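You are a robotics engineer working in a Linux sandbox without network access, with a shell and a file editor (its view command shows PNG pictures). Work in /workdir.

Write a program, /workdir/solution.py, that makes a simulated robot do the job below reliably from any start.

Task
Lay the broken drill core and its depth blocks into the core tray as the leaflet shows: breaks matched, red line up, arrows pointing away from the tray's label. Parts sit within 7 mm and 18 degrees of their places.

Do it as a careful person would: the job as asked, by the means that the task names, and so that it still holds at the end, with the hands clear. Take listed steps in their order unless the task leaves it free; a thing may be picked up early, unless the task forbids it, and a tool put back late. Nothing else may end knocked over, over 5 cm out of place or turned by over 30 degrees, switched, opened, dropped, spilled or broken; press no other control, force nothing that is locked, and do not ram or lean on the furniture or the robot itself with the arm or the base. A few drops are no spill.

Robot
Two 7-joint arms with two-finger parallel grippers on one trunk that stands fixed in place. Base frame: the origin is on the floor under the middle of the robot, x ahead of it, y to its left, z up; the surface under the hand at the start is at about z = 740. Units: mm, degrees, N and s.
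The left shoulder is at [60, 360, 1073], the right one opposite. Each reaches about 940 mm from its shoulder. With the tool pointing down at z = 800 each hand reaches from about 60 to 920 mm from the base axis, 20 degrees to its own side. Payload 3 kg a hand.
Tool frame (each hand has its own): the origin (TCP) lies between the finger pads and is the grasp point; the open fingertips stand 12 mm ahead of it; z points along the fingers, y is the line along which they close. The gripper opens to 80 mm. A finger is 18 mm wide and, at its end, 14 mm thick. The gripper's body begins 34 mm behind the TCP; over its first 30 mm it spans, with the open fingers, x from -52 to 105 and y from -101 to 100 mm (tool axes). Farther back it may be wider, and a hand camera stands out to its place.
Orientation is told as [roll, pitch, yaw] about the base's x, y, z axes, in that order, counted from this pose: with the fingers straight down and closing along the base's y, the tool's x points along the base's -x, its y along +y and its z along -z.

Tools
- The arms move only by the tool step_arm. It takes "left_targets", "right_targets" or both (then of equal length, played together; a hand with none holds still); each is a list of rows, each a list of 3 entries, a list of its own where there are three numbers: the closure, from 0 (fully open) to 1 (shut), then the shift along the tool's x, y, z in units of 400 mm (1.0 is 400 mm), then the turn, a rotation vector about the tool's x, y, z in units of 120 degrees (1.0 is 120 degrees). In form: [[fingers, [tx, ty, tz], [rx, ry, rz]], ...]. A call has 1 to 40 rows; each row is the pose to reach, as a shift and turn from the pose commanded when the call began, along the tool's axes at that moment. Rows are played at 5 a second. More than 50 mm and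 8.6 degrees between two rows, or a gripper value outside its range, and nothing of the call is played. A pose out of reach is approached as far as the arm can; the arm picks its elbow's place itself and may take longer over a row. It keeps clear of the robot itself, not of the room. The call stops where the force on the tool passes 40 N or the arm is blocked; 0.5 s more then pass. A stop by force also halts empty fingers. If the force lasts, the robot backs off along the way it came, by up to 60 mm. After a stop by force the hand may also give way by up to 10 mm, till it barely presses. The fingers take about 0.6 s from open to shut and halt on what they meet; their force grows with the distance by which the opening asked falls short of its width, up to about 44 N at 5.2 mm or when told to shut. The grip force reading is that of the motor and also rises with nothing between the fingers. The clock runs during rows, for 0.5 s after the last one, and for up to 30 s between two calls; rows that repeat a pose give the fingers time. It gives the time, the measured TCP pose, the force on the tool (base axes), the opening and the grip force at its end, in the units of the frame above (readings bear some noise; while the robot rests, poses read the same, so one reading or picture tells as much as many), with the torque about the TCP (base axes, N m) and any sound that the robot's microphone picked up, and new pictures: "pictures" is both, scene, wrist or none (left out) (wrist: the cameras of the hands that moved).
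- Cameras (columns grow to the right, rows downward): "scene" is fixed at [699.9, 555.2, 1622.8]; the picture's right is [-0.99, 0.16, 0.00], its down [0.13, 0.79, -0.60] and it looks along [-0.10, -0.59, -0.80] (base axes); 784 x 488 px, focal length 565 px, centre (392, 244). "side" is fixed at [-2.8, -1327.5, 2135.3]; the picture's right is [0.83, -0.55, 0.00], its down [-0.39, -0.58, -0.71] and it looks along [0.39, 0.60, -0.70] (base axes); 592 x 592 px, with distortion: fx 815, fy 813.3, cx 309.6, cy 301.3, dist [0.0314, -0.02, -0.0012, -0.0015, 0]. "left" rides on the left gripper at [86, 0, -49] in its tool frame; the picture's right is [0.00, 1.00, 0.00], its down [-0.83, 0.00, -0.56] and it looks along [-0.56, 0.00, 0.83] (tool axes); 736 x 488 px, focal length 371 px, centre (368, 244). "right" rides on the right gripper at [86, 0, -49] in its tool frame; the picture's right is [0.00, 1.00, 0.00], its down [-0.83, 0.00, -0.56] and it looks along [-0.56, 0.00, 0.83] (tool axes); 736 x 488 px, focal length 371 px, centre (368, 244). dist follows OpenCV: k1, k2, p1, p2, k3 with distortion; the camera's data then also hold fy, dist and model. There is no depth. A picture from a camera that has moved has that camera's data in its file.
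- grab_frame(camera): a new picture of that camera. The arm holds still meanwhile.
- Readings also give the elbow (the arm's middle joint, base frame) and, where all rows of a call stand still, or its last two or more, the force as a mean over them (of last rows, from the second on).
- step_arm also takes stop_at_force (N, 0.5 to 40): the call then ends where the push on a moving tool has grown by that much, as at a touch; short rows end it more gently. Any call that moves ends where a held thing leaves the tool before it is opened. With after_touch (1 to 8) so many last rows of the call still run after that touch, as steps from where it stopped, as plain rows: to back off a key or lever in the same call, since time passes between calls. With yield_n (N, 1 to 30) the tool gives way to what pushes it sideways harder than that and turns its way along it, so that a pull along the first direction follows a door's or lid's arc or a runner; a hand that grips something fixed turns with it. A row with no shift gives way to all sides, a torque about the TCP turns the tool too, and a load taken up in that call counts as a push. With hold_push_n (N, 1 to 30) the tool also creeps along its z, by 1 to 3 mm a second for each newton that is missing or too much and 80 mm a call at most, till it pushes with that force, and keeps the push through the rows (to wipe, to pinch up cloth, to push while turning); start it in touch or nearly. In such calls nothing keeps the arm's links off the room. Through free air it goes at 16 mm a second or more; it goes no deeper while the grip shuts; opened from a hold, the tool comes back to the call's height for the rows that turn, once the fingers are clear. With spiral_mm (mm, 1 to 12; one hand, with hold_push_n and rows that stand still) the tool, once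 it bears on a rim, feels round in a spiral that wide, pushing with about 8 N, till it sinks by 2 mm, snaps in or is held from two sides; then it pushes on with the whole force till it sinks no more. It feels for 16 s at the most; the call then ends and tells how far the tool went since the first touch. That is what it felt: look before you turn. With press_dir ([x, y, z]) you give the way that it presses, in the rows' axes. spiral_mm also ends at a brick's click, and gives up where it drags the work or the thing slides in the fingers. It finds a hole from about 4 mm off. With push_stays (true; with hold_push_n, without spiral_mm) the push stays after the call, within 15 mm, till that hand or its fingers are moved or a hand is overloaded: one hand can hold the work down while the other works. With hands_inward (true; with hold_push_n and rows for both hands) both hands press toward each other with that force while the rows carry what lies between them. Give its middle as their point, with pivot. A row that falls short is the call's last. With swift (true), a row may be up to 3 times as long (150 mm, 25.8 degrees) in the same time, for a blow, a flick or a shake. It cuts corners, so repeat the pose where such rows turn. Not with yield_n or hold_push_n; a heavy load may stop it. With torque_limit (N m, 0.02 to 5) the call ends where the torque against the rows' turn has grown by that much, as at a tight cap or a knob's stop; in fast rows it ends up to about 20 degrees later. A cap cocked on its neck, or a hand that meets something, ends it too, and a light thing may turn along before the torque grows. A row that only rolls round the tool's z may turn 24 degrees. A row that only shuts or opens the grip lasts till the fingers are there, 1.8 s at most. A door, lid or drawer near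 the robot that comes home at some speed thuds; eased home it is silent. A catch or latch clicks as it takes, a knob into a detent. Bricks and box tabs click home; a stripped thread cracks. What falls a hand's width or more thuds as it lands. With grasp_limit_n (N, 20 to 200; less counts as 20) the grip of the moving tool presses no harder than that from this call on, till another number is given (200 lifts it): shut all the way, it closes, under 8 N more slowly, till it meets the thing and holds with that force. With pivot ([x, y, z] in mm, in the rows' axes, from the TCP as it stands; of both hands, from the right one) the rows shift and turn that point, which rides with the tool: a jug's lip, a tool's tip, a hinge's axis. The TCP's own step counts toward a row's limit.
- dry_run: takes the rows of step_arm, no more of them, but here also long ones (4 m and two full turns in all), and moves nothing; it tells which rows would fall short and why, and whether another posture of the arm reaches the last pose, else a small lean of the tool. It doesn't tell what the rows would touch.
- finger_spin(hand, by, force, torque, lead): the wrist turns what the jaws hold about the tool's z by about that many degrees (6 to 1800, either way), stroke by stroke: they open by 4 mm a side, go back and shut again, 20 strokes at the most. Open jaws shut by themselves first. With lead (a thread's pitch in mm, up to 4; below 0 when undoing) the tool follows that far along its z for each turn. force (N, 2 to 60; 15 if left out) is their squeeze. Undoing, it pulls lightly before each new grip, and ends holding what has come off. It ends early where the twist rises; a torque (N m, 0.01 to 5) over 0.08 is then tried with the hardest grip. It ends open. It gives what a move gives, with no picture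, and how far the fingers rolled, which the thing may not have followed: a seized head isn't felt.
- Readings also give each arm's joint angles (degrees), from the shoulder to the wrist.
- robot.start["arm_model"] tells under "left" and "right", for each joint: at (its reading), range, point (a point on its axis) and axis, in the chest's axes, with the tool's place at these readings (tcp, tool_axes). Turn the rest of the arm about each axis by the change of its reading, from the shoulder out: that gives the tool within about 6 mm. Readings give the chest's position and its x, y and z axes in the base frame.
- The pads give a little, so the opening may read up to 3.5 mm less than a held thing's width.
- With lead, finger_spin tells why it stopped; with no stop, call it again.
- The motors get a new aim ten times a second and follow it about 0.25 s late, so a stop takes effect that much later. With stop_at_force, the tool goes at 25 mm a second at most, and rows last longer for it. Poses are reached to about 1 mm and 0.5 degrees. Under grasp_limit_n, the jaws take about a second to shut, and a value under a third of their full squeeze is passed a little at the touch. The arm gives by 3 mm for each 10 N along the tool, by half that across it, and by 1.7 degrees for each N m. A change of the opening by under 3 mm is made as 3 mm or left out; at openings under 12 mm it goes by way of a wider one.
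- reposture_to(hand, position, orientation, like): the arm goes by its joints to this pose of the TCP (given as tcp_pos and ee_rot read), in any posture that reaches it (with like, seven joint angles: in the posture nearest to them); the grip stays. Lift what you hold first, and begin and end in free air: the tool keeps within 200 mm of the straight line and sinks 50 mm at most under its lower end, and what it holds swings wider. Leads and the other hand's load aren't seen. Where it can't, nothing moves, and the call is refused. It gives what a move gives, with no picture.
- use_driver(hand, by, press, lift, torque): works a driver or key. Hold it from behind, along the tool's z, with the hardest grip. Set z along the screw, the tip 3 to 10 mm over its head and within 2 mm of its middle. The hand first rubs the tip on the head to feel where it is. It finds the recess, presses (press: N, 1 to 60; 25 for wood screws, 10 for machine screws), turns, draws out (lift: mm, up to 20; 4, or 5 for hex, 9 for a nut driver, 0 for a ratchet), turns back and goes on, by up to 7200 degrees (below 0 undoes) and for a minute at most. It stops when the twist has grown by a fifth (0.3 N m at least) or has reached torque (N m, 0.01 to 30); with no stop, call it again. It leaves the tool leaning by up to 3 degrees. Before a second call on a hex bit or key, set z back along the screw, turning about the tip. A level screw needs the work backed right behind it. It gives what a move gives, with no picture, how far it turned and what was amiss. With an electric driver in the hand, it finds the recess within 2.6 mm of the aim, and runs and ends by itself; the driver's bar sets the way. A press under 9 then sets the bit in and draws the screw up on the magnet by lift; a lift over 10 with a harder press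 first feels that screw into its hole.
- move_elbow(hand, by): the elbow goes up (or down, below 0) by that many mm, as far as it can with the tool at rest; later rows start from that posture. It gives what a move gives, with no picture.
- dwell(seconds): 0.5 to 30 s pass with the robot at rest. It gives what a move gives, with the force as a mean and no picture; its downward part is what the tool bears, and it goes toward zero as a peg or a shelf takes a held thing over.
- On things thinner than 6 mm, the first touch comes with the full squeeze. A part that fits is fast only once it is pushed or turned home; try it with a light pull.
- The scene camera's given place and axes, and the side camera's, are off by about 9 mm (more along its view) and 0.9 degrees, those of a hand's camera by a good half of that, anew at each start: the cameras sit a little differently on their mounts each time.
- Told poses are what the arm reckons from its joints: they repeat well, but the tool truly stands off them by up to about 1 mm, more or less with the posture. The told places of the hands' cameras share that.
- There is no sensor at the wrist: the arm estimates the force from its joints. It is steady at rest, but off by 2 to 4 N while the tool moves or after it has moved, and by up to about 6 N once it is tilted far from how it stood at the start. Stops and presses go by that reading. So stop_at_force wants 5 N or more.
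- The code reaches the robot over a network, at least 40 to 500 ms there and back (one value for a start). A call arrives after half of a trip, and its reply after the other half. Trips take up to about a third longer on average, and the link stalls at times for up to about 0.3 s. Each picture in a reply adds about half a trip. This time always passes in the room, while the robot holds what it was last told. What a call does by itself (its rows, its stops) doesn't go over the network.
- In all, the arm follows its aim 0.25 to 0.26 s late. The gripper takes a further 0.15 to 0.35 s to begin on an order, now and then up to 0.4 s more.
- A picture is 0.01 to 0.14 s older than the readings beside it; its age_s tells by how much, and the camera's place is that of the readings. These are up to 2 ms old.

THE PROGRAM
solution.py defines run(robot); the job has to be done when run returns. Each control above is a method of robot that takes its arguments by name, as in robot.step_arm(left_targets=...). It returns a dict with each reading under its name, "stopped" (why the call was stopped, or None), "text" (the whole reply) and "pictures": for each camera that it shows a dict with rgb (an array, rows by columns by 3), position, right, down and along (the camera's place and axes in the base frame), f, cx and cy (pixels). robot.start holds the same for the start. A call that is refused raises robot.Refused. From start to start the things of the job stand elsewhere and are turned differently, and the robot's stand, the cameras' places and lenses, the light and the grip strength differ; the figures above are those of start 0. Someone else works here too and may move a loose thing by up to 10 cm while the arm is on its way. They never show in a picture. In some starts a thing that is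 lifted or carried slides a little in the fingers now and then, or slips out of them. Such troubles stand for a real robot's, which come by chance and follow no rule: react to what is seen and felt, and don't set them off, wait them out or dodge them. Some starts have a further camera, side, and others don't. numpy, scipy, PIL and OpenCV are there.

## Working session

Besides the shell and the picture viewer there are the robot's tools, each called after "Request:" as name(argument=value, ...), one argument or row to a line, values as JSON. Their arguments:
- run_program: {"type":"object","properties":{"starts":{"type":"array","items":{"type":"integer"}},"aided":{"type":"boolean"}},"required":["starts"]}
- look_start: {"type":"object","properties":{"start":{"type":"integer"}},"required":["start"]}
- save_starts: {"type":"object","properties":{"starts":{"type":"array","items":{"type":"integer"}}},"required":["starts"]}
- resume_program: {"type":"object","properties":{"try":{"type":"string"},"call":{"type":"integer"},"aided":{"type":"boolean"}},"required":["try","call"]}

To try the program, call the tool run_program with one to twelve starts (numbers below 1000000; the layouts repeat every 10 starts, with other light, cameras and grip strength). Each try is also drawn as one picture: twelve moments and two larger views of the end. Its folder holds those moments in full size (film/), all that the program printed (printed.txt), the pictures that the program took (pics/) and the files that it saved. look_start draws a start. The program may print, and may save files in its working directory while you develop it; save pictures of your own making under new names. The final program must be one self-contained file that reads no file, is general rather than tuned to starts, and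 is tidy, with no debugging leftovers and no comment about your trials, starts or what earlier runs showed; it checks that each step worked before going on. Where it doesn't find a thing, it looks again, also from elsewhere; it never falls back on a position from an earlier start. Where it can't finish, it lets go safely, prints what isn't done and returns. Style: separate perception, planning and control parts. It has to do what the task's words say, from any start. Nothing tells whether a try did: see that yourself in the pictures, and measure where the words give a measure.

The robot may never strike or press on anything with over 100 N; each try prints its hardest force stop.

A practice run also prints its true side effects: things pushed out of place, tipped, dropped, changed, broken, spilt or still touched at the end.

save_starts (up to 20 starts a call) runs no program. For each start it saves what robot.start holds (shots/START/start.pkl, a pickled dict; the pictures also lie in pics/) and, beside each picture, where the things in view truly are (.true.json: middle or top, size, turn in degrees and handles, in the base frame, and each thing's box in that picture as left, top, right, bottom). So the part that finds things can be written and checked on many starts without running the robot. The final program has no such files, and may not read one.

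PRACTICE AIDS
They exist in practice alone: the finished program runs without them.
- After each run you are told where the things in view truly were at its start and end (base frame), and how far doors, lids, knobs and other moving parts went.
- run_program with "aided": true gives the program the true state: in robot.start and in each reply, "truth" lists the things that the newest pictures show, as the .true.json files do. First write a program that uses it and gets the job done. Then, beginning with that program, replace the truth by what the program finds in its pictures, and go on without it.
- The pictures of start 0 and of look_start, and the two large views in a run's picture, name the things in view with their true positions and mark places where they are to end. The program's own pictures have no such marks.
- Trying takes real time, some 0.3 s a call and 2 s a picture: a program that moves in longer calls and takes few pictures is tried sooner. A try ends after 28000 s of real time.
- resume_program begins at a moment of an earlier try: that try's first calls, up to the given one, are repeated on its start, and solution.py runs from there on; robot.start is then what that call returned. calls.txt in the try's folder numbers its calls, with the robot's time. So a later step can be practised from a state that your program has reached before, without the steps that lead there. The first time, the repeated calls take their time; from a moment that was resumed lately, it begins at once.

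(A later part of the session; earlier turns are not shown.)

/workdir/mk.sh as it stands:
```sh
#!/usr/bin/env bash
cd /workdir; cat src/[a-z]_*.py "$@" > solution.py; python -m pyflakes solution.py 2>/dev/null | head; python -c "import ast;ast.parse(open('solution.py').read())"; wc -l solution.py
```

```bash
cd /workdir && cat src/e_plan.py
```

```text
# ======================================================================================
# Planning
# ======================================================================================

HOVER, LOW_HOVER, SPARE_OPENING, SKEW_OPENING, STROKE = 55.0, 25.0, 8.0, 52.0, 34.0

# forearms point from the wrist up the forearm's axis, whose heel lies beside the elbow; aside points from the tool's
# axis to the wrist; twists tell how far the last joint is turned from the middle of its range.
Postures = namedtuple("Postures", "wrists elbows forearms aside twists")

# Poses of the tool in a part's frame. kind is the function that lists them.
Grasps = namedtuple("Grasps", "kind tools openings costs")

# One hold of a part, which is let go at end, raised by lift; or one stroke that takes it toward end.
Move = namedtuple("Move", "cost part side kind grasp opening end lift", defaults=[None] * 7)
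NO_MOVE = Move(np.inf)


def postures_of(side, tools):
    """How the arm stands, with its elbow raised, at these tool poses."""
    axes, shoulder = tools[:, :3, 2], SHOULDERS[side]
    behind, heels = tools[:, :3, 3] - WRIST_BEHIND * axes, shoulder
    for _ in range(3):
        aside = unit(heels - behind - axes * dot(heels - behind, axes)[:, None])
        wrists = behind + WRIST_ASIDE * aside
        span, outward = norm(wrists - shoulder)[:, None], unit(wrists - shoulder)
        along = (span ** 2 + UPPER_ARM ** 2 - FOREARM ** 2) / (2 * span)
        rise, up = np.sqrt(np.maximum(UPPER_ARM ** 2 - along ** 2, 0)), unit(Z - outward * outward[:, 2:])
        elbows = shoulder + along * outward + rise * up
        heels = elbows + FOREARM_ASIDE * unit(rise * outward + (span - along) * up)
    twists = wrapped(bearing(aside, tools[:, :3, 0], tools[:, :3, 1]) + 45 * SIDES[side])
    return Postures(wrists, elbows, unit(heels - wrists), aside, twists)


def posture_costs(side, tools):
    """How awkward these tool poses are for the arm; infinite where it can't take them or its wrist might flip."""
    wrists, _, forearms, aside, twists = postures_of(side, tools)
    axes, outward = tools[:, :3, 2], wrists - SHOULDERS[side]
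    slack, twist = UPPER_ARM + FOREARM - norm(outward), np.abs(twists)
    bend, tilt = bearing(forearms, -axes, aside), tilt_of(tools @ FINGERS_DOWN)
    unflipped = dot(np.cross(axes, aside), unit(np.cross(Z, outward))) > -0.3
    strains = np.maximum([tilt / 25, np.maximum((25 - slack) / 12, 0) ** 1.5, (twist - 130) / 14, (18 - bend) / 12], 0)
    off_trunk = (slack < 470) & (tools[:, 0, 3] > np.interp(tools[:, 2, 3], (900, 1000), (400, 280)))
    in_range = (slack > 6) & (twist < 156) & (bend > 3) & (bend < 145) & (tilt < 56)
    return np.where(unflipped & off_trunk & in_range, np.square(strains).sum(axis=0), np.inf)


def split(side, tool):
    """A tool pose as position, lean and yaw, with the yaw counted within the range of the arm's last joint."""
    lean = unit(np.cross(tool[:3, 2], Z)) * tilt_of(tool @ FINGERS_DOWN)
    yaw = angles_of(moved(tool, turn=-lean) @ FINGERS_DOWN)[0]
    outward = tool[:3, 3] - SHOULDERS[side]
    twist = postures_of(side, tool[None]).twists[0]
    rough_yaw = np.degrees(np.arctan2(outward[1], outward[0])) - 45 * SIDES[side] + twist
    return np.r_[tool[:3, 3], lean[:2], rough_yaw + wrapped(yaw - rough_yaw)]


def path_through(side, tools, stride=30.0):
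    """Tool poses in short steps from the first of the given ones through the others."""
    path = [tools[0]]
    for start, end in itertools.pairwise(split(side, tool) for tool in tools):
        count = int(np.ceil(max(norm((end - start)[:3]) / stride, norm((end - start)[3:]) / 7.0)))
        path += [moved(tool_pose(step[:3], step[5]), turn=np.r_[step[3:5], 0])
                 for step in np.linspace(start, end, count + 1)[1:]]


def above(tools, height):
    """Tool poses drawn upward in the plane of the pads, so that open fingers slip past what is between them."""
    closing = tools[..., :3, 1]
    return moved(tools, height * unit(Z - closing * closing[..., 2:]))


def pad_depth(pitch):
    """How far a pad reaches below the TCP when the tool is pitched."""
    return PAD_AHEAD * np.cos(np.radians(pitch)) + PAD_HALF_WIDTH * abs(np.sin(np.radians(pitch)))


def some_of(grasps, chosen):
    return Grasps(grasps.kind, *(values[chosen] for values in grasps[1:]))


def grasps_from(kind, shape, holds):
    """Each hold is a frame on the part, how far the pads reach past it, the tool's pitch, the opening and a cost."""
    tools = np.array([frame @ pose((0, 0, pad_depth(pitch) - bite), 0, pitch) for frame, bite, pitch, _, _ in holds])
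    tools = (tools[:, None] @ [FINGERS_DOWN, pose(yaw=180) @ FINGERS_DOWN]).reshape(-1, 4, 4)
    behind = dot(tools[:, :3, 2], tools[:, :3, 3]) - (tools[:, :3, 2] @ shape.corners.T).min(axis=1)
    return some_of(Grasps(kind, tools, *np.repeat([hold[3:] for hold in holds], 2, axis=0).T), behind < PALM_BEHIND - 1)


@functools.cache
def square_grasps(part):
    """The tool's poses in a part's frame in which the pads lie flat on the part."""
    if isinstance(shape := part.shape, Core):
        return grasps_from(square_grasps, shape, [
            (pose((x, 0, 0), roll=roll), bite, pitch, 2 * Core.RADIUS + SPARE_OPENING, cost + (x / 11) ** 2)
            for x in (0, -12, 12, -24, 24) if abs(x) < shape.length / 2 - 12
            for roll in np.arange(-180, 180, 4.5) for pitch in range(-50, 51, 10)
            for bite, cost in ((9.0, 0.0), (4.8, 0.4), (2.8, 1.5 + abs(pitch) / 10))])
    return grasps_from(square_grasps, shape, [
        (pose(z * Z, yaw, quarter), bite, pitch, 2 * half_width + SPARE_OPENING, cost + z / 4)
        for yaw, half_width in ((0, shape.high[1]), (90, shape.high[0]))
        for quarter, z in ((0, 0), (180, 0), (90, 0), (-90, 0), (90, 9), (-90, 9)) for pitch in range(-50, 51, 5)
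        for bite, cost in ((6.0, 0.0), (0.0, 0.4), (-8.5, 1.5)) if quarter == 0 or bite >= 0])


def contact_lengths(core, level, tools):
    """For each tool pose, how long a stretch of a core both pads close on. Its slanted ends don't count."""
    (x_low, _, z_low), (x_high, _, z_high), _ = FINGER_BOXES[0]
    start, end = core.prisms[0].ends + np.abs(core.prisms[0].slopes) * (Core.RADIUS, -Core.RADIUS)
    flanks = apply(level, grid(np.arange(start, end), (Core.RADIUS, -Core.RADIUS), [0]).reshape(-1, 3))
    x, _, z = apply(inverse(tools), flanks).T
    return ((x_low < x) & (x < x_high) & (z_low < z) & (z < z_high)).reshape(-1, 2, len(tools)).sum(axis=0).min(axis=0)


def skew_grasps(part):
    """Grasps aslant across a part as it lies, or by a core's ends. They serve to bring it out of an awkward spot."""
    shape, (_, slope, roll) = part.shape, angles_of(part.pose)
    if isinstance(shape, Core):
        level = pose(roll=-roll)
        ways = [(90, 0, 9.0, 0), (90, 0, 1.0, 1), (0, 0, -2.0, 8)]
        ways += [(skew, x, bite, abs(skew) / 18 + abs(x) / 10)
                 for skew in (22, -22, 33, -33) for x in range(-24, 25, 8) for bite in (6.0, 11.0)]
    else:
        level = pose(pitch=slope, roll=roll).T
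        ways = [(skew, 0, bite, 12 * (1 - np.abs(level @ pose(yaw=skew))[:, 1].max()) - bite / 4)
                for skew in range(0, 180, 15) for bite in (6.0, 1.0, -4.0)]
    _, tools, _, costs = grasps_from(skew_grasps, shape, [
        (level @ pose(yaw=skew, roll=lean) @ pose(x * X), bite, pitch, WIDE_OPEN, cost + abs(lean) / 10)
        for skew, x, bite, cost in ways for lean in range(-12, 13, 4) for pitch in range(-50, 51, 5)])
    if isinstance(shape, Core):
        aslant = np.abs(tools[:, 0, 1] * norm(tools[:, 1:3, 1])) > 0.28
        contacts = contact_lengths(shape, level, tools[aslant])
        costs[aslant] += np.where(contacts >= 12, 40 / contacts.clip(1), np.inf)
    gaps = np.concatenate([shape.distance(apply(some, HAND.fingers(WIDE_OPEN)), 20).min(axis=1)
                           for some in np.array_split(tools, 40)])
    openings = np.clip(WIDE_OPEN - 2 * (gaps - 6), SKEW_OPENING, WIDE_OPEN)
    return some_of(Grasps(skew_grasps, tools, openings, costs), gaps > 2.5)


def touches(part):
    """The tool's poses in which one fingertip of the open hand lies on top of a part."""
    tools, costs = [], []
    for yaw, lean, pitch in itertools.product(range(0, 360, 15), (18, 12, -12, -18), range(-40, 41, 10)):
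        tool = pose(yaw=yaw, roll=lean) @ tool_pose((0, 0, 0), 0, pitch)
        for finger in np.split(apply(tool, HAND_CORNERS.fingers(WIDE_OPEN)), 2):
            tip = finger[finger[:, 2] < finger[:, 2].min() + 0.1].mean(axis=0)
            for x in (0, 8, -8, 15, -15) if isinstance(part.shape, Core) else [0]:
                tools.append(moved(tool, x * X - tip))
                costs.append((x / 10) ** 2)
    top = pose((*part.pose[:2, 3], apply(part.pose, part.shape.corners)[:, 2].max()), angles_of(part.pose)[0])
    return Grasps(touches, inverse(part.pose) @ top @ tools, np.full(len(tools), WIDE_OPEN), np.array(costs))


def stroked(part, way):
    """A part's pose once a fingertip on its top has gone some way. It slides along, but a core rolls sideways."""
    right = np.cross(part.pose[:3, 0], Z)
    rolled = way @ right / 2 * isinstance(part.shape, Core)
    return moved(part.pose @ pose(roll=np.degrees(rolled / Core.RADIUS)), way - rolled * right)


def squared(move):
    """A move as it is once the jaws have turned a core that lay aslant between them."""
    up, closing = move.part.pose[2, :3], move.grasp[:3, 1]
    turn = moved(pose(), turn=up * np.degrees(np.arctan(closing[0] / (closing @ np.cross(up, X)))))
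    return move._replace(grasp=turn @ move.grasp, end=move.end @ turn.T, opening=2 * Core.RADIUS + SPARE_OPENING)


def short_of(rest, start, shape):
    """The pose in which a part is let go for a rest. One hold can't make a quarter turn, so it tips the last bit."""
    axis = np.cross(rest[2, :3], start[2, :3])
    end = rest @ moved(pose(), turn=-15 * axis * (norm(axis) > 0.95))
    return moved(end, (apply(rest, shape.corners)[:, 2].min() - apply(end, shape.corners)[:, 2].min()) * Z)


class Planner:
    """Chooses moves and paths that keep the hand clear of all that the scene holds."""
    REGRASP, CLUTTER_RADIUS = 12.0, 10.0

    def __init__(self, scene):
        self.scene = scene
        self.mishaps = {side: [] for side in SIDES}

    def room(self, points, without=None, limit=16.0):
        """For each row of points, their least distance from the table and from all that is on it."""
        columns = np.ascontiguousarray(np.moveaxis(points, -1, 0))
        lows, highs = columns.min(axis=2).T - limit, columns.max(axis=2).T + limit
        room = np.minimum(lows[:, 2] - self.scene.height, 0) + limit
        for thing in self.scene.solids(without):
            corners = apply(thing.pose, thing.shape.corners)
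            near = ((lows < corners.max(axis=0)) & (highs > corners.min(axis=0))).all(axis=1)
            if near.any():
                room[near] = np.minimum(room[near], thing.distance(points[near], limit).min(axis=1))
        near = self.scene.clutter.query((lows + highs) / 2, distance_upper_bound=400)[0] < norm(highs - lows) / 2
        distances = self.scene.clutter.query(points[near], distance_upper_bound=limit + self.CLUTTER_RADIUS)[0]
        room[near] = np.minimum(room[near], distances.min(axis=1) - self.CLUTTER_RADIUS)
        return room

    def finger_room(self, tools, openings, without=None, hand=HAND):
        return self.room(apply(tools, hand.fingers(openings)), without)

    def arm_room(self, side, tools, without=None, hand=HAND):
        """The room around the hand's body, the wrist and the forearm."""
        wrists, _, forearms, aside, _ = postures_of(side, tools)
        across = np.cross(tools[:, :3, 2], aside)
        balls = [tools[:, :3, 3] - behind * tools[:, :3, 2] for behind in (140, 190, 240)]
        balls += [wrists + 50 * sign * across + back * forearms for sign in (-1, 0, 1) for back in (0, 70, 140)]
        return np.minimum(self.room(apply(tools, hand.body), without), self.room(np.stack(balls, 1), without, 71) - 55)

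    def reach_costs(self, side, tools):
        """The cost of gripping or letting go at these tool poses, were there room all round."""
        costs = np.full(len(tools), np.inf)
        upright = (tools[:, 2, 2] < -0.55) & (np.abs(tools[:, 2, 1]) < 0.4)
        costs[upright] = posture_costs(side, tools[upright])
        return costs + sum(5 * alike(tools, mishap, 15, 12) for mishap in self.mishaps[side])

    def room_costs(self, side, part, tools, openings, most_lift, hand=HAND):
        """The cost of tight room at these tool poses, and how far each has to be raised to clear the fingers."""
        lifts, costs = np.zeros(len(tools)), np.full(len(tools), np.inf)
        fingers = self.finger_room(tools, openings, part, hand)
        if (wide := openings >= SKEW_OPENING).any():
            fingers[wide] = np.minimum(fingers[wide], self.finger_room(tools[wide], 0.6 * openings[wide], part, hand))
        while (tight := (fingers < 0.8) & (lifts + 1.0 - fingers <= most_lift)).any():
            lifts[tight] += 1.0 - fingers[tight]
            fingers[tight] = self.finger_room(moved(tools[tight], lifts[tight, None] * Z), openings[tight], part, hand)
        clear = fingers >= 0.8
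        if clear.any():
            tools = moved(tools[clear], lifts[clear, None] * Z)
            approach = np.concatenate([tools, above(tools, HOVER / 2), above(tools, HOVER), moved(tools, HOVER * Z)])
            body = self.arm_room(side, approach, part, hand).reshape(4, -1).min(axis=0)
            costs[clear] = np.where(body > 2, 5 * np.exp(-body / 3) + (lifts[clear] / 2.5) ** 2, np.inf)
        return costs, lifts

    def best_move(self, part, start, ends, bound=np.inf, grasps=None, sides=SIDES):
        """The best way to take a part in a single hold from a pose to any of some (pose, extra cost) pairs.

        The cheapest grasps are checked first with the hand's corners, and then with its whole skin.
        """
        grasps, best = grasps or square_grasps(part), Move(bound)
        options = {}
        for side in sides:
            costs = grasps.costs + self.reach_costs(side, start @ grasps.tools)
            options[side] = some_of(grasps._replace(costs=costs), costs < bound)
        for (end, extra), side in itertools.product(ends, sides):
            kind, tools, openings, floor = some_of(options[side], options[side].costs + extra < best.cost)
            picks, puts = start @ tools, end @ tools
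            floor = floor + extra + self.reach_costs(side, puts)
            costs, lifts, checks = floor.copy(), np.zeros(len(floor)), np.zeros(len(floor), int)
            while costs.min(initial=np.inf) < best.cost:
                first = costs.argmin()
                if checks[first] == 2:
                    best = Move(costs[first], part, side, kind, tools[first], openings[first], end, lifts[first])
                    break
                hand, count = ((HAND_CORNERS, 100), (HAND, 6))[checks[first]]
                due = np.flatnonzero((checks == checks[first]) & (costs < best.cost))
                due = due[np.argsort(costs[due])[:count]]
                checks[due] += 1
                costs[due] = floor[due] + self.room_costs(side, part, picks[due], openings[due], 0, hand)[0]
                due = due[costs[due] < best.cost]
                more, lifts[due] = self.room_costs(side, part, puts[due], openings[due], 6, hand)
                costs[due] += more
        return best if best.side else NO_MOVE

    def goals(self, part, rolls=(0, -4.5, 4.5)):
        """The poses in which a part may be let go at its place; a core rights itself from a slight roll."""
        return [(place @ pose(roll=roll), (roll / 2.5) ** 2) for place in self.scene.places(part)
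                for roll in (rolls if isinstance(part.shape, Core) else [0])]

    def free_spots(self, part):
        """Places on the bare table with much room around them, near the robot's middle."""
        points = GROUND + self.scene.height * Z
        bare = self.scene.bare.copy()
        for thing in self.scene.solids():
            bare[thing.distance(points + 10 * Z, 8) < 6] = thing is part and not self.scene.floor_under(part.pose)
        space = ndimage.distance_transform_edt(ndimage.binary_closing(bare)) * CELL
        farthest = np.max([norm((points - shoulder)[..., :2]) for shoulder in SHOULDERS.values()], axis=0)
        worth = (space > 30) * (np.minimum(space, 70) - np.maximum(farthest - 760, 0) / 8)
        return [points[cell] for cell in itertools.islice(peaks_of(worth, 0, 50), 8)]

    def rests(self, part, attitudes, in_tray=True):
        """Free poses, each with a cost, in which a part can be set down to be taken anew; the cheapest first."""
        rests = [(pose(spot, yaw) @ rest, 2 + 0.3 * rank + 1.5 * abs(np.sin(np.radians(yaw))) + tilt_of(rest) / 2)
                 for rank, spot in enumerate(self.free_spots(part)) for rest in attitudes for yaw in range(0, 360, 45)]
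        if in_tray and any(tilt_of(rest) < 1 for rest in attitudes):
            rests += [(self.scene.tray.pose @ pose((x, y, part.place[2, 3]), yaw), 0.0)
                      for x in range(-90, 91, 45) for y in (-TRAY_PITCH, 0) if y < part.place[1, 3] for yaw in (0, 180)]
        skins = apply(np.reshape([rest for rest, _ in rests], (-1, 4, 4)), part.shape.skin)
        free = self.room(skins + 2 * Z, part) > 0.5
        for other in self.scene.known_parts(part):
            free &= other.distance(skins, 20).min(axis=1) > 18
        return sorted(itertools.compress(rests, free), key=lambda pair: pair[1])

    def move_on(self, part):
        """The move that takes a part to its place, or else to a rest from which that is easier."""
        goals = self.goals(part)
        best, found = self.best_move(part, part.pose, goals), 0
        if best.cost < self.REGRASP + 4:
            return best
        attitudes = [rest for rest in part.shape.rests_near(part.pose) if tilt_of(rest) < tilt_of(part.pose) + 9]
        for rest, extra in self.rests(part, attitudes):
            bound = best.cost - self.REGRASP
            if bound <= extra or found == 5:
                break
            move = self.best_move(part, part.pose, [(short_of(rest, part.pose, part.shape), extra)], bound)
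            if move.side:
                own, *others = part.shape.rests_near(rest)
                righter = [(short_of(rest @ inverse(own) @ other, rest, part.shape), self.REGRASP + tilt_of(other) / 3)
                           for other in others if tilt_of(other) < tilt_of(rest) - 9]
                onward = self.best_move(part, rest, goals + righter, bound - move.cost)
                if onward.side:
                    best, found = move._replace(cost=move.cost + onward.cost + self.REGRASP), found + 1
        return best

    def move_aside(self, part):
        """A move that takes a part, much as it lies, to a free spot of the table."""
        def to_table(grasps, attitude):
            if not self.can_take(part, part.pose, grasps):
                return NO_MOVE
            rests = [(rest, extra) for rest, extra in self.rests(part, [attitude], False)
                     if norm((rest - part.pose)[:2, 3]) > 150]
            return self.best_move(part, part.pose, rests, grasps=grasps)

        attitude = part.shape.rests_near(part.pose)[0]
        if (move := to_table(square_grasps(part), attitude)).side:
            return move
        if isinstance(part.shape, Block):
            attitude = pose((0, 0, 0), 0, *angles_of(part.pose)[1:])
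            attitude[2, 3] = -apply(attitude, part.shape.corners)[:, 2].min()
        return to_table(skew_grasps(part), attitude)

    def stroke_on(self, part, suits):
        """A stroke that rolls or drags a part over the table toward the nearest pose that suits."""
        best, scene = NO_MOVE, self.scene
        if scene.floor_under(part.pose) or isinstance(part.shape, Core) and abs(part.pose[2, 0]) > 0.05:
            return best
        margin, grasps = min(scene.gap_to_edge(part.pose) - 12, 90), touches(part)
        for way in apply(pose(yaw=angles_of(part.pose)[0]), STROKE * np.array([Y, -Y, X, -X])):
            for count in range(1, 7):
                end = stroked(part, count * way)
                if scene.gap_to_edge(end) < margin or self.room(apply(end[None], part.shape.skin) + 4 * Z, part) < 2:
                    break
                if suits(end):
                    ends = [(moved(part.pose, 0.85 * way), count * STROKE / 2)]
                    move = self.best_move(part, part.pose, ends, best.cost, grasps)
                    best = move if move.side else best
                    break
        return best

    def can_take(self, part, frame, grasps=None, bound=30.0):
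        return bool(self.best_move(part, frame, [(frame, 0.0)], bound, grasps).side)

    def next_move(self, part):
        """The next move toward laying a part. It may be that of another part, which is in the way."""
        def loose_within(frame, distance):
            gaps = {other: other.distance(apply(frame, part.shape.skin), 100).min()
                    for other in self.scene.known_parts(part) if self.scene.misfit(other)[0] > 12}
            return sorted((other for other in gaps if gaps[other] < distance), key=gaps.get)

        def moves():
            yield from map(self.move_aside, loose_within(place, 15))
            if loose_within(place, -3):
                return
            if tilt_of(part.pose) > 45:
                yield self.stroke_on(part, lambda end: tilt_of(end) < 30 and self.can_take(part, end, bound=3.0))
            if self.can_take(part, part.pose):
                yield self.move_on(part)
                if self.scene.gap_to_things(part, apply(part.pose, part.shape.skin), 30) == 30:
                    return
            yield self.move_aside(part)
            yield from map(self.move_aside, loose_within(part.pose, 60))
            yield self.stroke_on(part, lambda end: self.can_take(part, end))

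        place = self.scene.places(part)[0]
        return next((move for move in moves() if move.side), NO_MOVE)

    def refined(self, move):
        """Much the same move, fitted to the pose that its part is now known to have."""
        grasps = move.kind(move.part)
        ends = self.goals(move.part) if self.scene.misfit(move.part, move.end)[0] < 1 else [(move.end, 0.0)]
        return self.best_move(move.part, move.part.pose, ends, move.cost + 8,
                              some_of(grasps, alike(grasps.tools, move.grasp, 15, 20)), [move.side])

    def release(self, move, ends):
        """The move, its part already held, led to the best of some (pose, extra cost) pairs."""
        if not ends:
            return NO_MOVE
        tools = np.array([end for end, _ in ends]) @ move.grasp
        costs, lifts = self.room_costs(move.side, move.part, tools, np.full(len(ends), move.opening), 8)
        costs += self.reach_costs(move.side, tools).clip(max=60) + [extra for _, extra in ends]
        best = costs.argmin()
        return move._replace(cost=costs[best], end=ends[best][0], lift=lifts[best]) if costs[best] < np.inf else NO_MOVE

    def hover_at(self, frame):
        """How high a part is held above a pose that it leaves or is bound for."""
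        return HOVER if self.scene.floor_under(frame) else LOW_HOVER

    def entry(self, part, end):
        """The shift along the tray at which a part comes down clear of its neighbours."""
        shifts = np.arange(-10, 24, 0.5)[:, None] * self.scene.tray.pose[:3, 0]
        slices = np.concatenate([part.shape.corners * (share, 1, 1) for share in np.linspace(0, 1, 15)])
        room = self.room(apply(end, slices) + 8 * Z + shifts[:, None], part, 3.5)
        return shifts[np.argmax(room - 0.02 * norm(shifts))]

    def view_of(self, point, distance):
        """The arm and the tool pose that best show a point from above; None for both where there is none."""
        aim = CAMERA_PLACE + distance * CAMERA_AIM
        yaws, pitches = grid((0, -35, 35), (15, 0, -15, -30)).reshape(-1, 2).T
        tools = np.array([tool_pose(point, yaw, pitch) @ pose(-aim) for yaw, pitch in zip(yaws, pitches)])
        best = np.inf, None, None
        for side in SIDES:
            clear = np.minimum(self.arm_room(side, tools), self.finger_room(tools, WIDE_OPEN)) > 15
            costs = posture_costs(side, tools) + np.abs(yaws) / 50 - pitches / 12 - SIDES[side] * point[1] / 200
            if clear.any() and costs[clear].min() < best[0]:
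                best = costs[clear].min(), side, tools[clear][costs[clear].argmin()]
        return best[1:]

    def route(self, side, start, goal, opening, load=None):
        """A clear path between two tool poses, or None.

        load is a held part's points in the tool's frame. It is kept low near the table's edge, or away from it.
        """
        def via(tool, pull):
            level = tool[2, 3] if load is None else max(start[2, 3], goal[2, 3])
            inward = unit((SHOULDERS[side] - tool[:3, 3]) * [1, 1, 0])
            return moved(tool, (level + rise - tool[2, 3]) * Z + pull * inward)

        def exposure(tool):
            return max(1 - self.scene.gap_to_edge(tool) / 130, 0) * (tool[2, 3] - self.scene.height) / 25

        best, least = None, np.inf
        stride, pulls = (30, (0, 60, 160, 260)) if load is None else (20, (0, 60, -90, 160, 260))
        ways = itertools.product((0, 25, 45, 80, 150), pulls, pulls, (0, 1))
        for cost, rise, first, last, upright in sorted((np.abs(way) @ (2, 1, 1, 90) / 30, *way) for way in ways):
            if cost < least:
                vias = [via(start, first), via(goal, last)]
                if upright:
                    midway = (split(side, vias[0]) + split(side, vias[1])) / 2
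                    vias.insert(1, tool_pose(midway[:3], midway[5]))
                path = path_through(side, [start, *vias, goal], stride)
                cost += 30 * np.isinf(posture_costs(side, path[1:-1])).sum()
                cost += 0 if load is None else sum(map(exposure, path))
            if cost < least:
                rooms = [self.arm_room(side, path, hand=ROUGH_HAND), self.finger_room(path, opening, hand=ROUGH_HAND)]
                room = np.min(rooms if load is None else rooms + [self.room(apply(path, load))], axis=0)
                cost += np.sum(((14 - room[1:-1]).clip(0) / 4) ** 4)
                if cost < least and room.min() > min(1.5, room[0] - 1):
                    best, least = path, cost
        return best
```

```bash
cd /workdir && cat src/debug.py lg.sh; ./mk.sh src/debug.py
```

```text
import pickle,time,traceback,copy
np.set_printoptions(precision=1,suppress=True,linewidth=200)
_LOG=open('log.txt','w');_S=dict(clock=0,n=0,job=None,truth={},looks=[],t0=time.time())
def log(*a): print('%3d %5.0f'%(_S['n'],_S['clock']),*a,file=_LOG,flush=True)
def _d(T): return 'None' if T is None else '%s%s'%(T[:3,3],angles_of(T))
def _t(T): return '%s yaw %.0f tilt %.0f lean %.0f'%(T[:3,3],angles_of(T@FINGERS_DOWN)[0],np.degrees(np.arccos(-T[2,2].clip(-1,1))),np.degrees(np.arcsin(T[2,1])))
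def _snap(S): return dict(tray=S.tray.pose,racks=[r.pose for r in S.racks],parts=[p.pose for p in S.parts],held=[p.held for p in S.parts])
class _Robot:
    def __init__(s,r): s.r,s.start,s.Refused=r,r.start,r.Refused
    def __getattr__(s,name):
        def call(**k):
            try: o=getattr(s.r,name)(**k)
            except s.Refused as e: log('   REFUSED',name,str(e)[:200]);raise
            _S['n']+=1;_S['clock']=o.get('clock',_S['clock']);_S['last']=o
            if o.get('truth'): _S['truth']={t['name']:t for t in (o['truth']['things'] if isinstance(o['truth'],dict) else o['truth'])}
            _S.setdefault('all',{}).update(_S['truth'])
            extra=[l for l in o['text'].split('\n') if l and not l.startswith(('clock','left_','right_','chest','left joints','right joints','taken','stops so far','stopped'))]
            if extra or o['stopped']: log('   !',str(o['stopped'])[:90],str(extra)[:200])
            for k in SIDES: _S['q5']=max(_S.get('q5',0),abs(o.get(k+'_joint angles',[0]*7)[4]))
            if _S['n']==900: raise RuntimeError('dev cap on calls')
            return o
        return call
def _wrap(cls,name,after=None,before=None):
    f=getattr(cls,name)
    def g(self,*a,**k):
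        b=before(self,*a) if before else None
        t=time.time();r=f(self,*a,**k);_S['dt']=time.time()-t;_S['b']=b
        if after: after(self,r,*a)
        return r
    setattr(cls,name,g)
def _err(part,T):
    t=_S['truth'].get(part.name)
    if t is None or T is None: return ''
    c=apply(T,(part.shape.low+part.shape.high)/2)
    return 'ERR %s %.0f'%(c-t['centre'],wrapped(2*(angles_of(T)[0]-t['yaw']))/2)+(' tilt %s'%t['tilt'] if t.get('tilt') else '')
def _look(a,p):
    o=_S['last'];sh={k:v for k,v in o['pictures'][a.side].items() if k!='rgb'}
    _S['looks'].append(dict(n=_S['n'],side=a.side,tool=a.pose,gap=a.gap,shot=sh,covers=list(p.covers),scene=_snap(_S['job'].scene),truth=_S['truth']))
_wrap(Arm,'look',_look)
_wrap(Arm,'unflip',lambda a,r:log('   UNFLIP',a.side,a.joints))
_wrap(Arm,'reposture',lambda a,r,*k:(abs(_S['b'][4])>60 or abs(_S['b'][2])>60 or abs(_S['last'][a.side+'_joint angles'][2])>20) and log('   unwind',a.side,_S['b'],_S['last'][a.side+'_joint angles']),lambda a,*k:_S['last'].get(a.side+'_joint angles',[0]*7))
_wrap(Arm,'follow',lambda a,r,path:r or log('   short',a.side,_t(a.pose),'aim',_t(path[-1]),'q',np.round(_S['last'][a.side+'_joint angles'])))
_wrap(Arm,'grip',lambda a,r,o:log('   grip',a.side[0],round(o),'gap',a.gap,_t(a.pose),'F',np.array(_S['last'][a.side+'_wrist_force'])))
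def _survey(j,r,*a):
    S=j.scene;log('survey',r,_d(S.tray.pose),len(S.racks),'racks, leaflet',S.leaflet and (inverse(S.tray.pose)@S.leaflet.pose)[:3,3],'missing',[p.name for p in S.parts if p.pose is None],'%.0fs'%_S['dt'])
    if r: _S['survey']=dict(_snap(S),bare=S.bare.copy(),obst=S.clutter.data,leaflet=S.leaflet and (S.leaflet.shape.prisms[0].ends,S.leaflet.pose))
_wrap(Job,'survey',_survey)
_wrap(Job,'lay',before=lambda j,p:log('LAY',p.name,_d(p.pose)))
_wrap(Job,'search',lambda j,r,p:log('  SEARCHED',p.name,r))
_wrap(Job,'inspect',before=lambda j:log('INSPECT'))
def _move(tag):
    def f(pl,m,*a):
        if not m.side: return log(' ',tag,'NO MOVE')
        if tag=='plan' or m.cost>8: log(' ',tag,m.part.name,m.side,'%.1f'%m.cost,m.kind.__name__[:5],'open %.0f lift %.1f'%(m.opening,m.lift),'GOAL' if pl.scene.misfit(m.part,m.end)[0]<1 else 'REST '+_d(m.end),'%.1fs'%_S['dt'])
    return f
for _n,_g in(('next_move','plan'),('refined','refined'),('release','release')): _wrap(Planner,_n,_move(_g))
_wrap(Planner,'route',lambda p,r,*a:(r is None or _S['dt']>2) and log('  route',r is not None,'%.1fs'%_S['dt'],_t(a[1]),'->',_t(a[2])))
def _measure(S,r,pic,p):
    near=S.misfit(p)[0]<25
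    log('   measure',p.name,('PLACE '+_d(min((inverse(q)@p.pose for q in S.places(p)),key=lambda T:norm(turn_of(T))))) if near else _d(p.pose),_err(p,p.pose),'scores',np.array(_S['scores'])*10)
_wrap(Scene,'measure',_measure,lambda *a:_S.update(scores=[]))
for _n in('fit_lying','best_fit'): _wrap(Scene,_n,lambda S,r,*a:_S.setdefault('scores',[]).append(r.score))
_wrap(Scene,'measure_grasp',lambda S,r,pic,p,tool,g:log('   hold',_d(g@inverse(r)),_err(p,tool@inverse(r))))
_wrap(Scene,'measure_tray',lambda S,r,pic:log('   tray',True,_d(S.tray.pose)))
def _review(S,r,*a):
    for p,T in zip(S.parts,_S['rb']):
        if (T is None)!=(p.pose is None): log('   LOST' if p.pose is None else '   FOUND',p.name,_d(p.pose),_err(p,p.pose))
_wrap(Scene,'review',_review,lambda S,*a:_S.update(rb=[p.pose for p in S.parts]))
_wrap(Job,'__init__',lambda j,r,*a:_S.update(job=j))
_run=run
def run(robot):
    try: _run(_Robot(robot))
    except Exception: log(traceback.format_exc());raise
    finally:
        import resource
        j=_S['job'];log('END real %.0fs cpu %.0fs %d MB'%(time.time()-_S['t0'],time.process_time(),resource.getrusage(0).ru_maxrss/1024),'worst seen',np.max([j.scene.misfit(p) for p in j.scene.parts],axis=0),'max q5',_S.get('q5'))
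        pickle.dump(dict(looks=_S['looks'],survey=_S.get('survey'),end=_snap(j.scene),cams={s:a.camera.__dict__ for s,a in j.arms.items()}),open('state.pkl','wb'))
#!/usr/bin/env bash
# prints the unusual lines of a run's log
python3 - "$@" <<'P'
import sys,re,glob
for d in sys.argv[1:]:
  for f in sorted(glob.glob(f'/workdir/runs/{d}*/log.txt')):
    print('==',f.split('/')[-2])
    for l in open(f):
        l=l.rstrip();nums=[[float(x) for x in g.split()] for g in re.findall(r'\[([-\d. ]+)\]',l)]
        if ' grip ' in l or 'tray True' in l or ' LAY ' in l or ('SEARCHED' in l and 'True' in l): continue
        if ' hold ' in l and max(map(abs,nums[0]))<2.5 and max(map(abs,nums[1]))<6: continue
        if ' measure ' in l and 'None' not in l:
            ok=max(nums[-1])>5
            if 'PLACE' in l: ok&=max(map(abs,nums[0]))<2.6 and max(map(abs,nums[1]))<5
            if 'ERR' in l: ok&=max(map(abs,nums[2]))<2
            if ok: continue
        if re.search(r' (plan|refined|release) ',l) and 'GOAL' in l and float(re.search(r' ([\d.]+) \w* ?open',l)[1])<12: continue
        print(re.sub(r' +',' ',l).replace(' piece','').replace(' depth block','')[:170])
P
2016 solution.py
```

Request:
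run_program(
  starts=[79,76,77,78,80,89],
)

```text
start 79: the program ran to its end; ended at 1112 s after 508 calls; force stops 0; side effects: none; picture: runs/033_start79/film.png
truly, at the start (base frame, mm): yellow depth block middle [543.0, -304.0, 760.0], turned -26.0 degrees; short laterite piece middle [632.0, -300.0, 766.0], turned -90.0 degrees; long laterite piece middle [557.0, 163.0, 758.0], turned -108.0 degrees; short sandstone piece middle [632.0, 195.0, 766.0], turned 90.0 degrees; long sandstone piece middle [700.0, -419.0, 766.0], turned -90.0 degrees; green depth block middle [553.0, 55.0, 760.0], turned -25.0 degrees; long marl piece middle [687.0, 446.0, 758.0], turned 108.0 degrees; short marl piece middle [951.0, -344.0, 758.0], turned -109.0 degrees; long limestone piece middle [547.0, -460.0, 758.0], turned -123.0 degrees; short limestone piece middle [545.0, 309.0, 758.0], turned -86.0 degrees; red depth block middle [569.0, -207.0, 760.0], turned 47.0 degrees; short basalt piece middle [547.0, -118.0, 758.0], turned -107.0 degrees; long basalt piece middle [921.0, 272.0, 758.0], turned -88.0 degrees; short granite piece middle [850.0, 193.0, 758.0], turned 178.0 degrees; long granite piece middle [768.0, -305.0, 766.0], turned -90.0 degrees; white depth block middle [561.0, -16.0, 760.0], turned -38.0 degrees
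truly, at the end (base frame, mm): yellow depth block middle [774.0, 83.0, 765.0], turned 90.0 degrees; short laterite piece middle [773.0, 40.0, 763.0], turned -90.0 degrees; long laterite piece middle [773.0, -27.0, 763.0], turned -90.0 degrees; short sandstone piece middle [772.0, -98.0, 763.0], turned -90.0 degrees; long sandstone piece middle [773.0, -163.0, 763.0], turned -90.0 degrees; green depth block middle [714.0, 84.0, 765.0], turned 90.0 degrees; long marl piece middle [715.0, 25.0, 763.0], turned -90.0 degrees; short marl piece middle [716.0, -39.0, 763.0], turned -90.0 degrees; long limestone piece middle [715.0, -113.0, 763.0], turned -90.0 degrees; short limestone piece middle [715.0, -179.0, 763.0], turned -90.0 degrees; red depth block middle [657.0, 84.0, 765.0], turned 90.0 degrees; short basalt piece middle [657.0, 43.0, 763.0], turned -90.0 degrees; long basalt piece middle [657.0, -22.0, 763.0], turned -90.0 degrees; short granite piece middle [657.0, -83.0, 763.0], turned -90.0 degrees; long granite piece middle [657.0, -150.0, 763.0], turned -90.0 degrees; white depth block middle [658.0, -202.0, 765.0], turned 91.0 degrees
The short granite piece slipped out of the hand.
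Done: all parts are seen within 1.7 mm and 2.7 degrees of their places.

start 76: the program ran to its end; ended at 773 s after 334 calls; force stops 0; side effects: none; picture: runs/033_start76/film.png
truly, at the start (base frame, mm): yellow depth block middle [586.0, -280.0, 760.0], turned -35.0 degrees; short laterite piece middle [893.0, -456.0, 758.0], turned 47.0 degrees; long laterite piece middle [642.0, 342.0, 758.0], turned -17.0 degrees; short sandstone piece middle [568.0, -101.0, 758.0], turned -13.0 degrees; long sandstone piece middle [700.0, -519.0, 766.0], turned -90.0 degrees; green depth block middle [589.0, -8.0, 760.0], turned -93.0 degrees; long marl piece middle [544.0, 90.0, 758.0], turned 98.0 degrees; short marl piece middle [768.0, -539.0, 766.0], turned -90.0 degrees; long limestone piece middle [549.0, -422.0, 758.0], turned 168.0 degrees; short limestone piece middle [543.0, 222.0, 758.0], turned 178.0 degrees; red depth block middle [529.0, -261.0, 760.0], turned 28.0 degrees; short basalt piece middle [700.0, -397.0, 766.0], turned -90.0 degrees; long basalt piece middle [700.0, 106.0, 766.0], turned -90.0 degrees; short granite piece middle [802.0, 342.0, 758.0], turned -107.0 degrees; long granite piece middle [612.0, -605.0, 758.0], turned 164.0 degrees; white depth block middle [541.0, -173.0, 760.0], turned 146.0 degrees
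truly, at the end (base frame, mm): yellow depth block middle [773.0, -17.0, 765.0], turned -90.0 degrees; short laterite piece middle [774.0, -59.0, 763.0], turned -90.0 degrees; long laterite piece middle [773.0, -128.0, 763.0], turned -90.0 degrees; short sandstone piece middle [773.0, -198.0, 763.0], turned -90.0 degrees; long sandstone piece middle [774.0, -264.0, 763.0], turned -90.0 degrees; green depth block middle [715.0, -17.0, 765.0], turned 90.0 degrees; long marl piece middle [715.0, -75.0, 763.0], turned -90.0 degrees; short marl piece middle [715.0, -140.0, 763.0], turned -90.0 degrees; long limestone piece middle [716.0, -213.0, 763.0], turned -90.0 degrees; short limestone piece middle [715.0, -279.0, 763.0], turned -89.0 degrees; red depth block middle [658.0, -17.0, 765.0], turned -90.0 degrees; short basalt piece middle [657.0, -57.0, 763.0], turned -90.0 degrees; long basalt piece middle [657.0, -122.0, 763.0], turned -90.0 degrees; short granite piece middle [658.0, -181.0, 763.0], turned -90.0 degrees; long granite piece middle [657.0, -251.0, 763.0], turned -90.0 degrees; white depth block middle [657.0, -302.0, 765.0], turned -90.0 degrees
Done: all parts are seen within 2.0 mm and 3.9 degrees of their places.

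start 77: the program ran to its end; ended at 735 s after 357 calls; force stops 1, the hardest at 40 N; side effects: none; picture: runs/033_start77/film.png
truly, at the start (base frame, mm): yellow depth block middle [552.0, -144.0, 760.0], turned 154.0 degrees; short laterite piece middle [549.0, -389.0, 758.0], turned -38.0 degrees; long laterite piece middle [548.0, 293.0, 758.0], turned -125.0 degrees; short sandstone piece middle [537.0, 156.0, 758.0], turned -127.0 degrees; long sandstone piece middle [548.0, -486.0, 758.0], turned -52.0 degrees; green depth block middle [541.0, -53.0, 760.0], turned -92.0 degrees; long marl piece middle [632.0, 221.0, 766.0], turned -90.0 degrees; short marl piece middle [877.0, -532.0, 758.0], turned -83.0 degrees; long limestone piece middle [632.0, -526.0, 766.0], turned 90.0 degrees; short limestone piece middle [858.0, 323.0, 758.0], turned 88.0 degrees; red depth block middle [564.0, 39.0, 760.0], turned 5.0 degrees; short basalt piece middle [700.0, -397.0, 766.0], turned -90.0 degrees; long basalt piece middle [700.0, 106.0, 766.0], turned -90.0 degrees; short granite piece middle [768.0, 240.0, 766.0], turned 90.0 degrees; long granite piece middle [768.0, -405.0, 766.0], turned -90.0 degrees; white depth block middle [548.0, -266.0, 760.0], turned 92.0 degrees
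truly, at the end (base frame, mm): yellow depth block middle [773.0, -17.0, 765.0], turned 91.0 degrees; short laterite piece middle [774.0, -60.0, 763.0], turned -90.0 degrees; long laterite piece middle [773.0, -129.0, 763.0], turned -90.0 degrees; short sandstone piece middle [773.0, -199.0, 763.0], turned -90.0 degrees; long sandstone piece middle [773.0, -263.0, 763.0], turned -90.0 degrees; green depth block middle [715.0, -19.0, 765.0], turned -90.0 degrees; long marl piece middle [715.0, -77.0, 763.0], turned -90.0 degrees; short marl piece middle [715.0, -141.0, 763.0], turned -90.0 degrees; long limestone piece middle [715.0, -213.0, 763.0], turned -90.0 degrees; short limestone piece middle [715.0, -279.0, 763.0], turned -90.0 degrees; red depth block middle [657.0, -18.0, 765.0], turned -90.0 degrees; short basalt piece middle [656.0, -59.0, 763.0], turned -90.0 degrees; long basalt piece middle [657.0, -125.0, 763.0], turned -90.0 degrees; short granite piece middle [657.0, -185.0, 763.0], turned -90.0 degrees; long granite piece middle [657.0, -250.0, 763.0], turned -90.0 degrees; white depth block middle [658.0, -301.0, 765.0], turned 90.0 degrees
The short limestone piece slipped out of the hand.
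The red depth block slipped out of the hand.
Done: all parts are seen within 2.4 mm and 3.6 degrees of their places.

start 78: the program ran to its end; ended at 1015 s after 463 calls; force stops 0; side effects: none; picture: runs/033_start78/film.png
truly, at the start (base frame, mm): yellow depth block middle [592.0, -19.0, 760.0], turned -16.0 degrees; short laterite piece middle [560.0, -237.0, 758.0], turned 165.0 degrees; long laterite piece middle [782.0, 230.0, 766.0], turned -87.0 degrees; short sandstone piece middle [562.0, 103.0, 758.0], turned 60.0 degrees; long sandstone piece middle [700.0, -419.0, 766.0], turned -90.0 degrees; green depth block middle [577.0, -87.0, 760.0], turned -150.0 degrees; long marl piece middle [872.0, 279.0, 758.0], turned -92.0 degrees; short marl piece middle [846.0, -437.0, 758.0], turned 88.0 degrees; long limestone piece middle [632.0, -426.0, 766.0], turned 90.0 degrees; short limestone piece middle [541.0, 237.0, 758.0], turned 17.0 degrees; red depth block middle [551.0, -142.0, 760.0], turned -77.0 degrees; short basalt piece middle [551.0, -416.0, 758.0], turned 65.0 degrees; long basalt piece middle [715.0, 221.0, 766.0], turned -87.0 degrees; short granite piece middle [775.0, 359.0, 766.0], turned 93.0 degrees; long granite piece middle [769.0, -280.0, 766.0], turned 90.0 degrees; white depth block middle [542.0, -314.0, 760.0], turned 55.0 degrees
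truly, at the end (base frame, mm): yellow depth block middle [773.0, 82.0, 765.0], turned 90.0 degrees; short laterite piece middle [773.0, 40.0, 763.0], turned -90.0 degrees; long laterite piece middle [774.0, -28.0, 763.0], turned -90.0 degrees; short sandstone piece middle [772.0, -100.0, 763.0], turned -90.0 degrees; long sandstone piece middle [774.0, -163.0, 763.0], turned -90.0 degrees; green depth block middle [715.0, 83.0, 765.0], turned 90.0 degrees; long marl piece middle [715.0, 25.0, 763.0], turned -90.0 degrees; short marl piece middle [714.0, -41.0, 763.0], turned -90.0 degrees; long limestone piece middle [716.0, -114.0, 763.0], turned -90.0 degrees; short limestone piece middle [716.0, -179.0, 763.0], turned -90.0 degrees; red depth block middle [658.0, 82.0, 765.0], turned -90.0 degrees; short basalt piece middle [657.0, 41.0, 763.0], turned -90.0 degrees; long basalt piece middle [658.0, -22.0, 763.0], turned -90.0 degrees; short granite piece middle [657.0, -82.0, 763.0], turned -90.0 degrees; long granite piece middle [657.0, -150.0, 763.0], turned -90.0 degrees; white depth block middle [657.0, -203.0, 765.0], turned 90.0 degrees
The red depth block slipped out of the hand.
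Done: all parts are seen within 1.6 mm and 2.8 degrees of their places.

start 80: the program ran to its end; ended at 774 s after 353 calls; force stops 0; side effects: none; picture: runs/033_start80/film.png
truly, at the start (base frame, mm): yellow depth block middle [546.0, -277.0, 760.0], turned -91.0 degrees; short laterite piece middle [527.0, -506.0, 758.0], turned -99.0 degrees; long laterite piece middle [551.0, 123.0, 758.0], turned -102.0 degrees; short sandstone piece middle [874.0, 223.0, 758.0], turned 43.0 degrees; long sandstone piece middle [707.0, -614.0, 766.0], turned -91.0 degrees; green depth block middle [561.0, -435.0, 760.0], turned -51.0 degrees; long marl piece middle [632.0, 121.0, 766.0], turned -90.0 degrees; short marl piece middle [906.0, -617.0, 758.0], turned -39.0 degrees; long limestone piece middle [639.0, -619.0, 766.0], turned 89.0 degrees; short limestone piece middle [648.0, 250.0, 758.0], turned 63.0 degrees; red depth block middle [553.0, -97.0, 760.0], turned 167.0 degrees; short basalt piece middle [708.0, -491.0, 766.0], turned -91.0 degrees; long basalt piece middle [700.0, 6.0, 766.0], turned -90.0 degrees; short granite piece middle [897.0, 88.0, 758.0], turned 178.0 degrees; long granite piece middle [567.0, -618.0, 758.0], turned -57.0 degrees; white depth block middle [564.0, -161.0, 760.0], turned 83.0 degrees
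truly, at the end (base frame, mm): yellow depth block middle [774.0, -117.0, 765.0], turned 90.0 degrees; short laterite piece middle [773.0, -161.0, 763.0], turned -90.0 degrees; long laterite piece middle [773.0, -228.0, 763.0], turned -90.0 degrees; short sandstone piece middle [773.0, -299.0, 763.0], turned -89.0 degrees; long sandstone piece middle [774.0, -363.0, 763.0], turned -90.0 degrees; green depth block middle [715.0, -117.0, 765.0], turned 90.0 degrees; long marl piece middle [715.0, -175.0, 763.0], turned -91.0 degrees; short marl piece middle [715.0, -240.0, 763.0], turned -90.0 degrees; long limestone piece middle [716.0, -312.0, 763.0], turned -90.0 degrees; short limestone piece middle [716.0, -379.0, 763.0], turned -90.0 degrees; red depth block middle [657.0, -116.0, 765.0], turned -90.0 degrees; short basalt piece middle [656.0, -157.0, 763.0], turned -90.0 degrees; long basalt piece middle [657.0, -221.0, 763.0], turned -90.0 degrees; short granite piece middle [658.0, -282.0, 763.0], turned -90.0 degrees; long granite piece middle [657.0, -350.0, 763.0], turned -90.0 degrees; white depth block middle [657.0, -402.0, 765.0], turned 90.0 degrees
Done: all parts are seen within 2.2 mm and 2.8 degrees of their places.

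start 89: the program ran to its end; ended at 963 s after 421 calls; force stops 0; side effects: none; picture: runs/033_start89/film.png
truly, at the start (base frame, mm): yellow depth block middle [543.0, -304.0, 760.0], turned -26.0 degrees; short laterite piece middle [632.0, -300.0, 766.0], turned -90.0 degrees; long laterite piece middle [557.0, 162.0, 758.0], turned -108.0 degrees; short sandstone piece middle [632.0, 195.0, 766.0], turned 90.0 degrees; long sandstone piece middle [700.0, -420.0, 766.0], turned -90.0 degrees; green depth block middle [553.0, 55.0, 760.0], turned -25.0 degrees; long marl piece middle [687.0, 446.0, 758.0], turned 108.0 degrees; short marl piece middle [951.0, -344.0, 758.0], turned -109.0 degrees; long limestone piece middle [546.0, -460.0, 758.0], turned -123.0 degrees; short limestone piece middle [545.0, 309.0, 758.0], turned -86.0 degrees; red depth block middle [569.0, -208.0, 760.0], turned 47.0 degrees; short basalt piece middle [547.0, -118.0, 758.0], turned -107.0 degrees; long basalt piece middle [921.0, 272.0, 758.0], turned -88.0 degrees; short granite piece middle [850.0, 192.0, 758.0], turned 178.0 degrees; long granite piece middle [768.0, -306.0, 766.0], turned -90.0 degrees; white depth block middle [561.0, -16.0, 760.0], turned -38.0 degrees
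truly, at the end (base frame, mm): yellow depth block middle [774.0, 84.0, 765.0], turned 90.0 degrees; short laterite piece middle [773.0, 40.0, 763.0], turned -90.0 degrees; long laterite piece middle [774.0, -29.0, 763.0], turned -90.0 degrees; short sandstone piece middle [773.0, -100.0, 763.0], turned -90.0 degrees; long sandstone piece middle [773.0, -164.0, 763.0], turned -90.0 degrees; green depth block middle [716.0, 84.0, 765.0], turned 90.0 degrees; long marl piece middle [715.0, 25.0, 763.0], turned -90.0 degrees; short marl piece middle [714.0, -40.0, 763.0], turned -90.0 degrees; long limestone piece middle [714.0, -112.0, 763.0], turned -90.0 degrees; short limestone piece middle [714.0, -179.0, 763.0], turned -90.0 degrees; red depth block middle [657.0, 83.0, 765.0], turned 90.0 degrees; short basalt piece middle [657.0, 43.0, 763.0], turned -89.0 degrees; long basalt piece middle [657.0, -22.0, 763.0], turned -90.0 degrees; short granite piece middle [657.0, -83.0, 763.0], turned -90.0 degrees; long granite piece middle [657.0, -149.0, 763.0], turned -90.0 degrees; white depth block middle [657.0, -203.0, 765.0], turned 89.0 degrees
Done: all parts are seen within 2.3 mm and 3.2 degrees of their places.
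```

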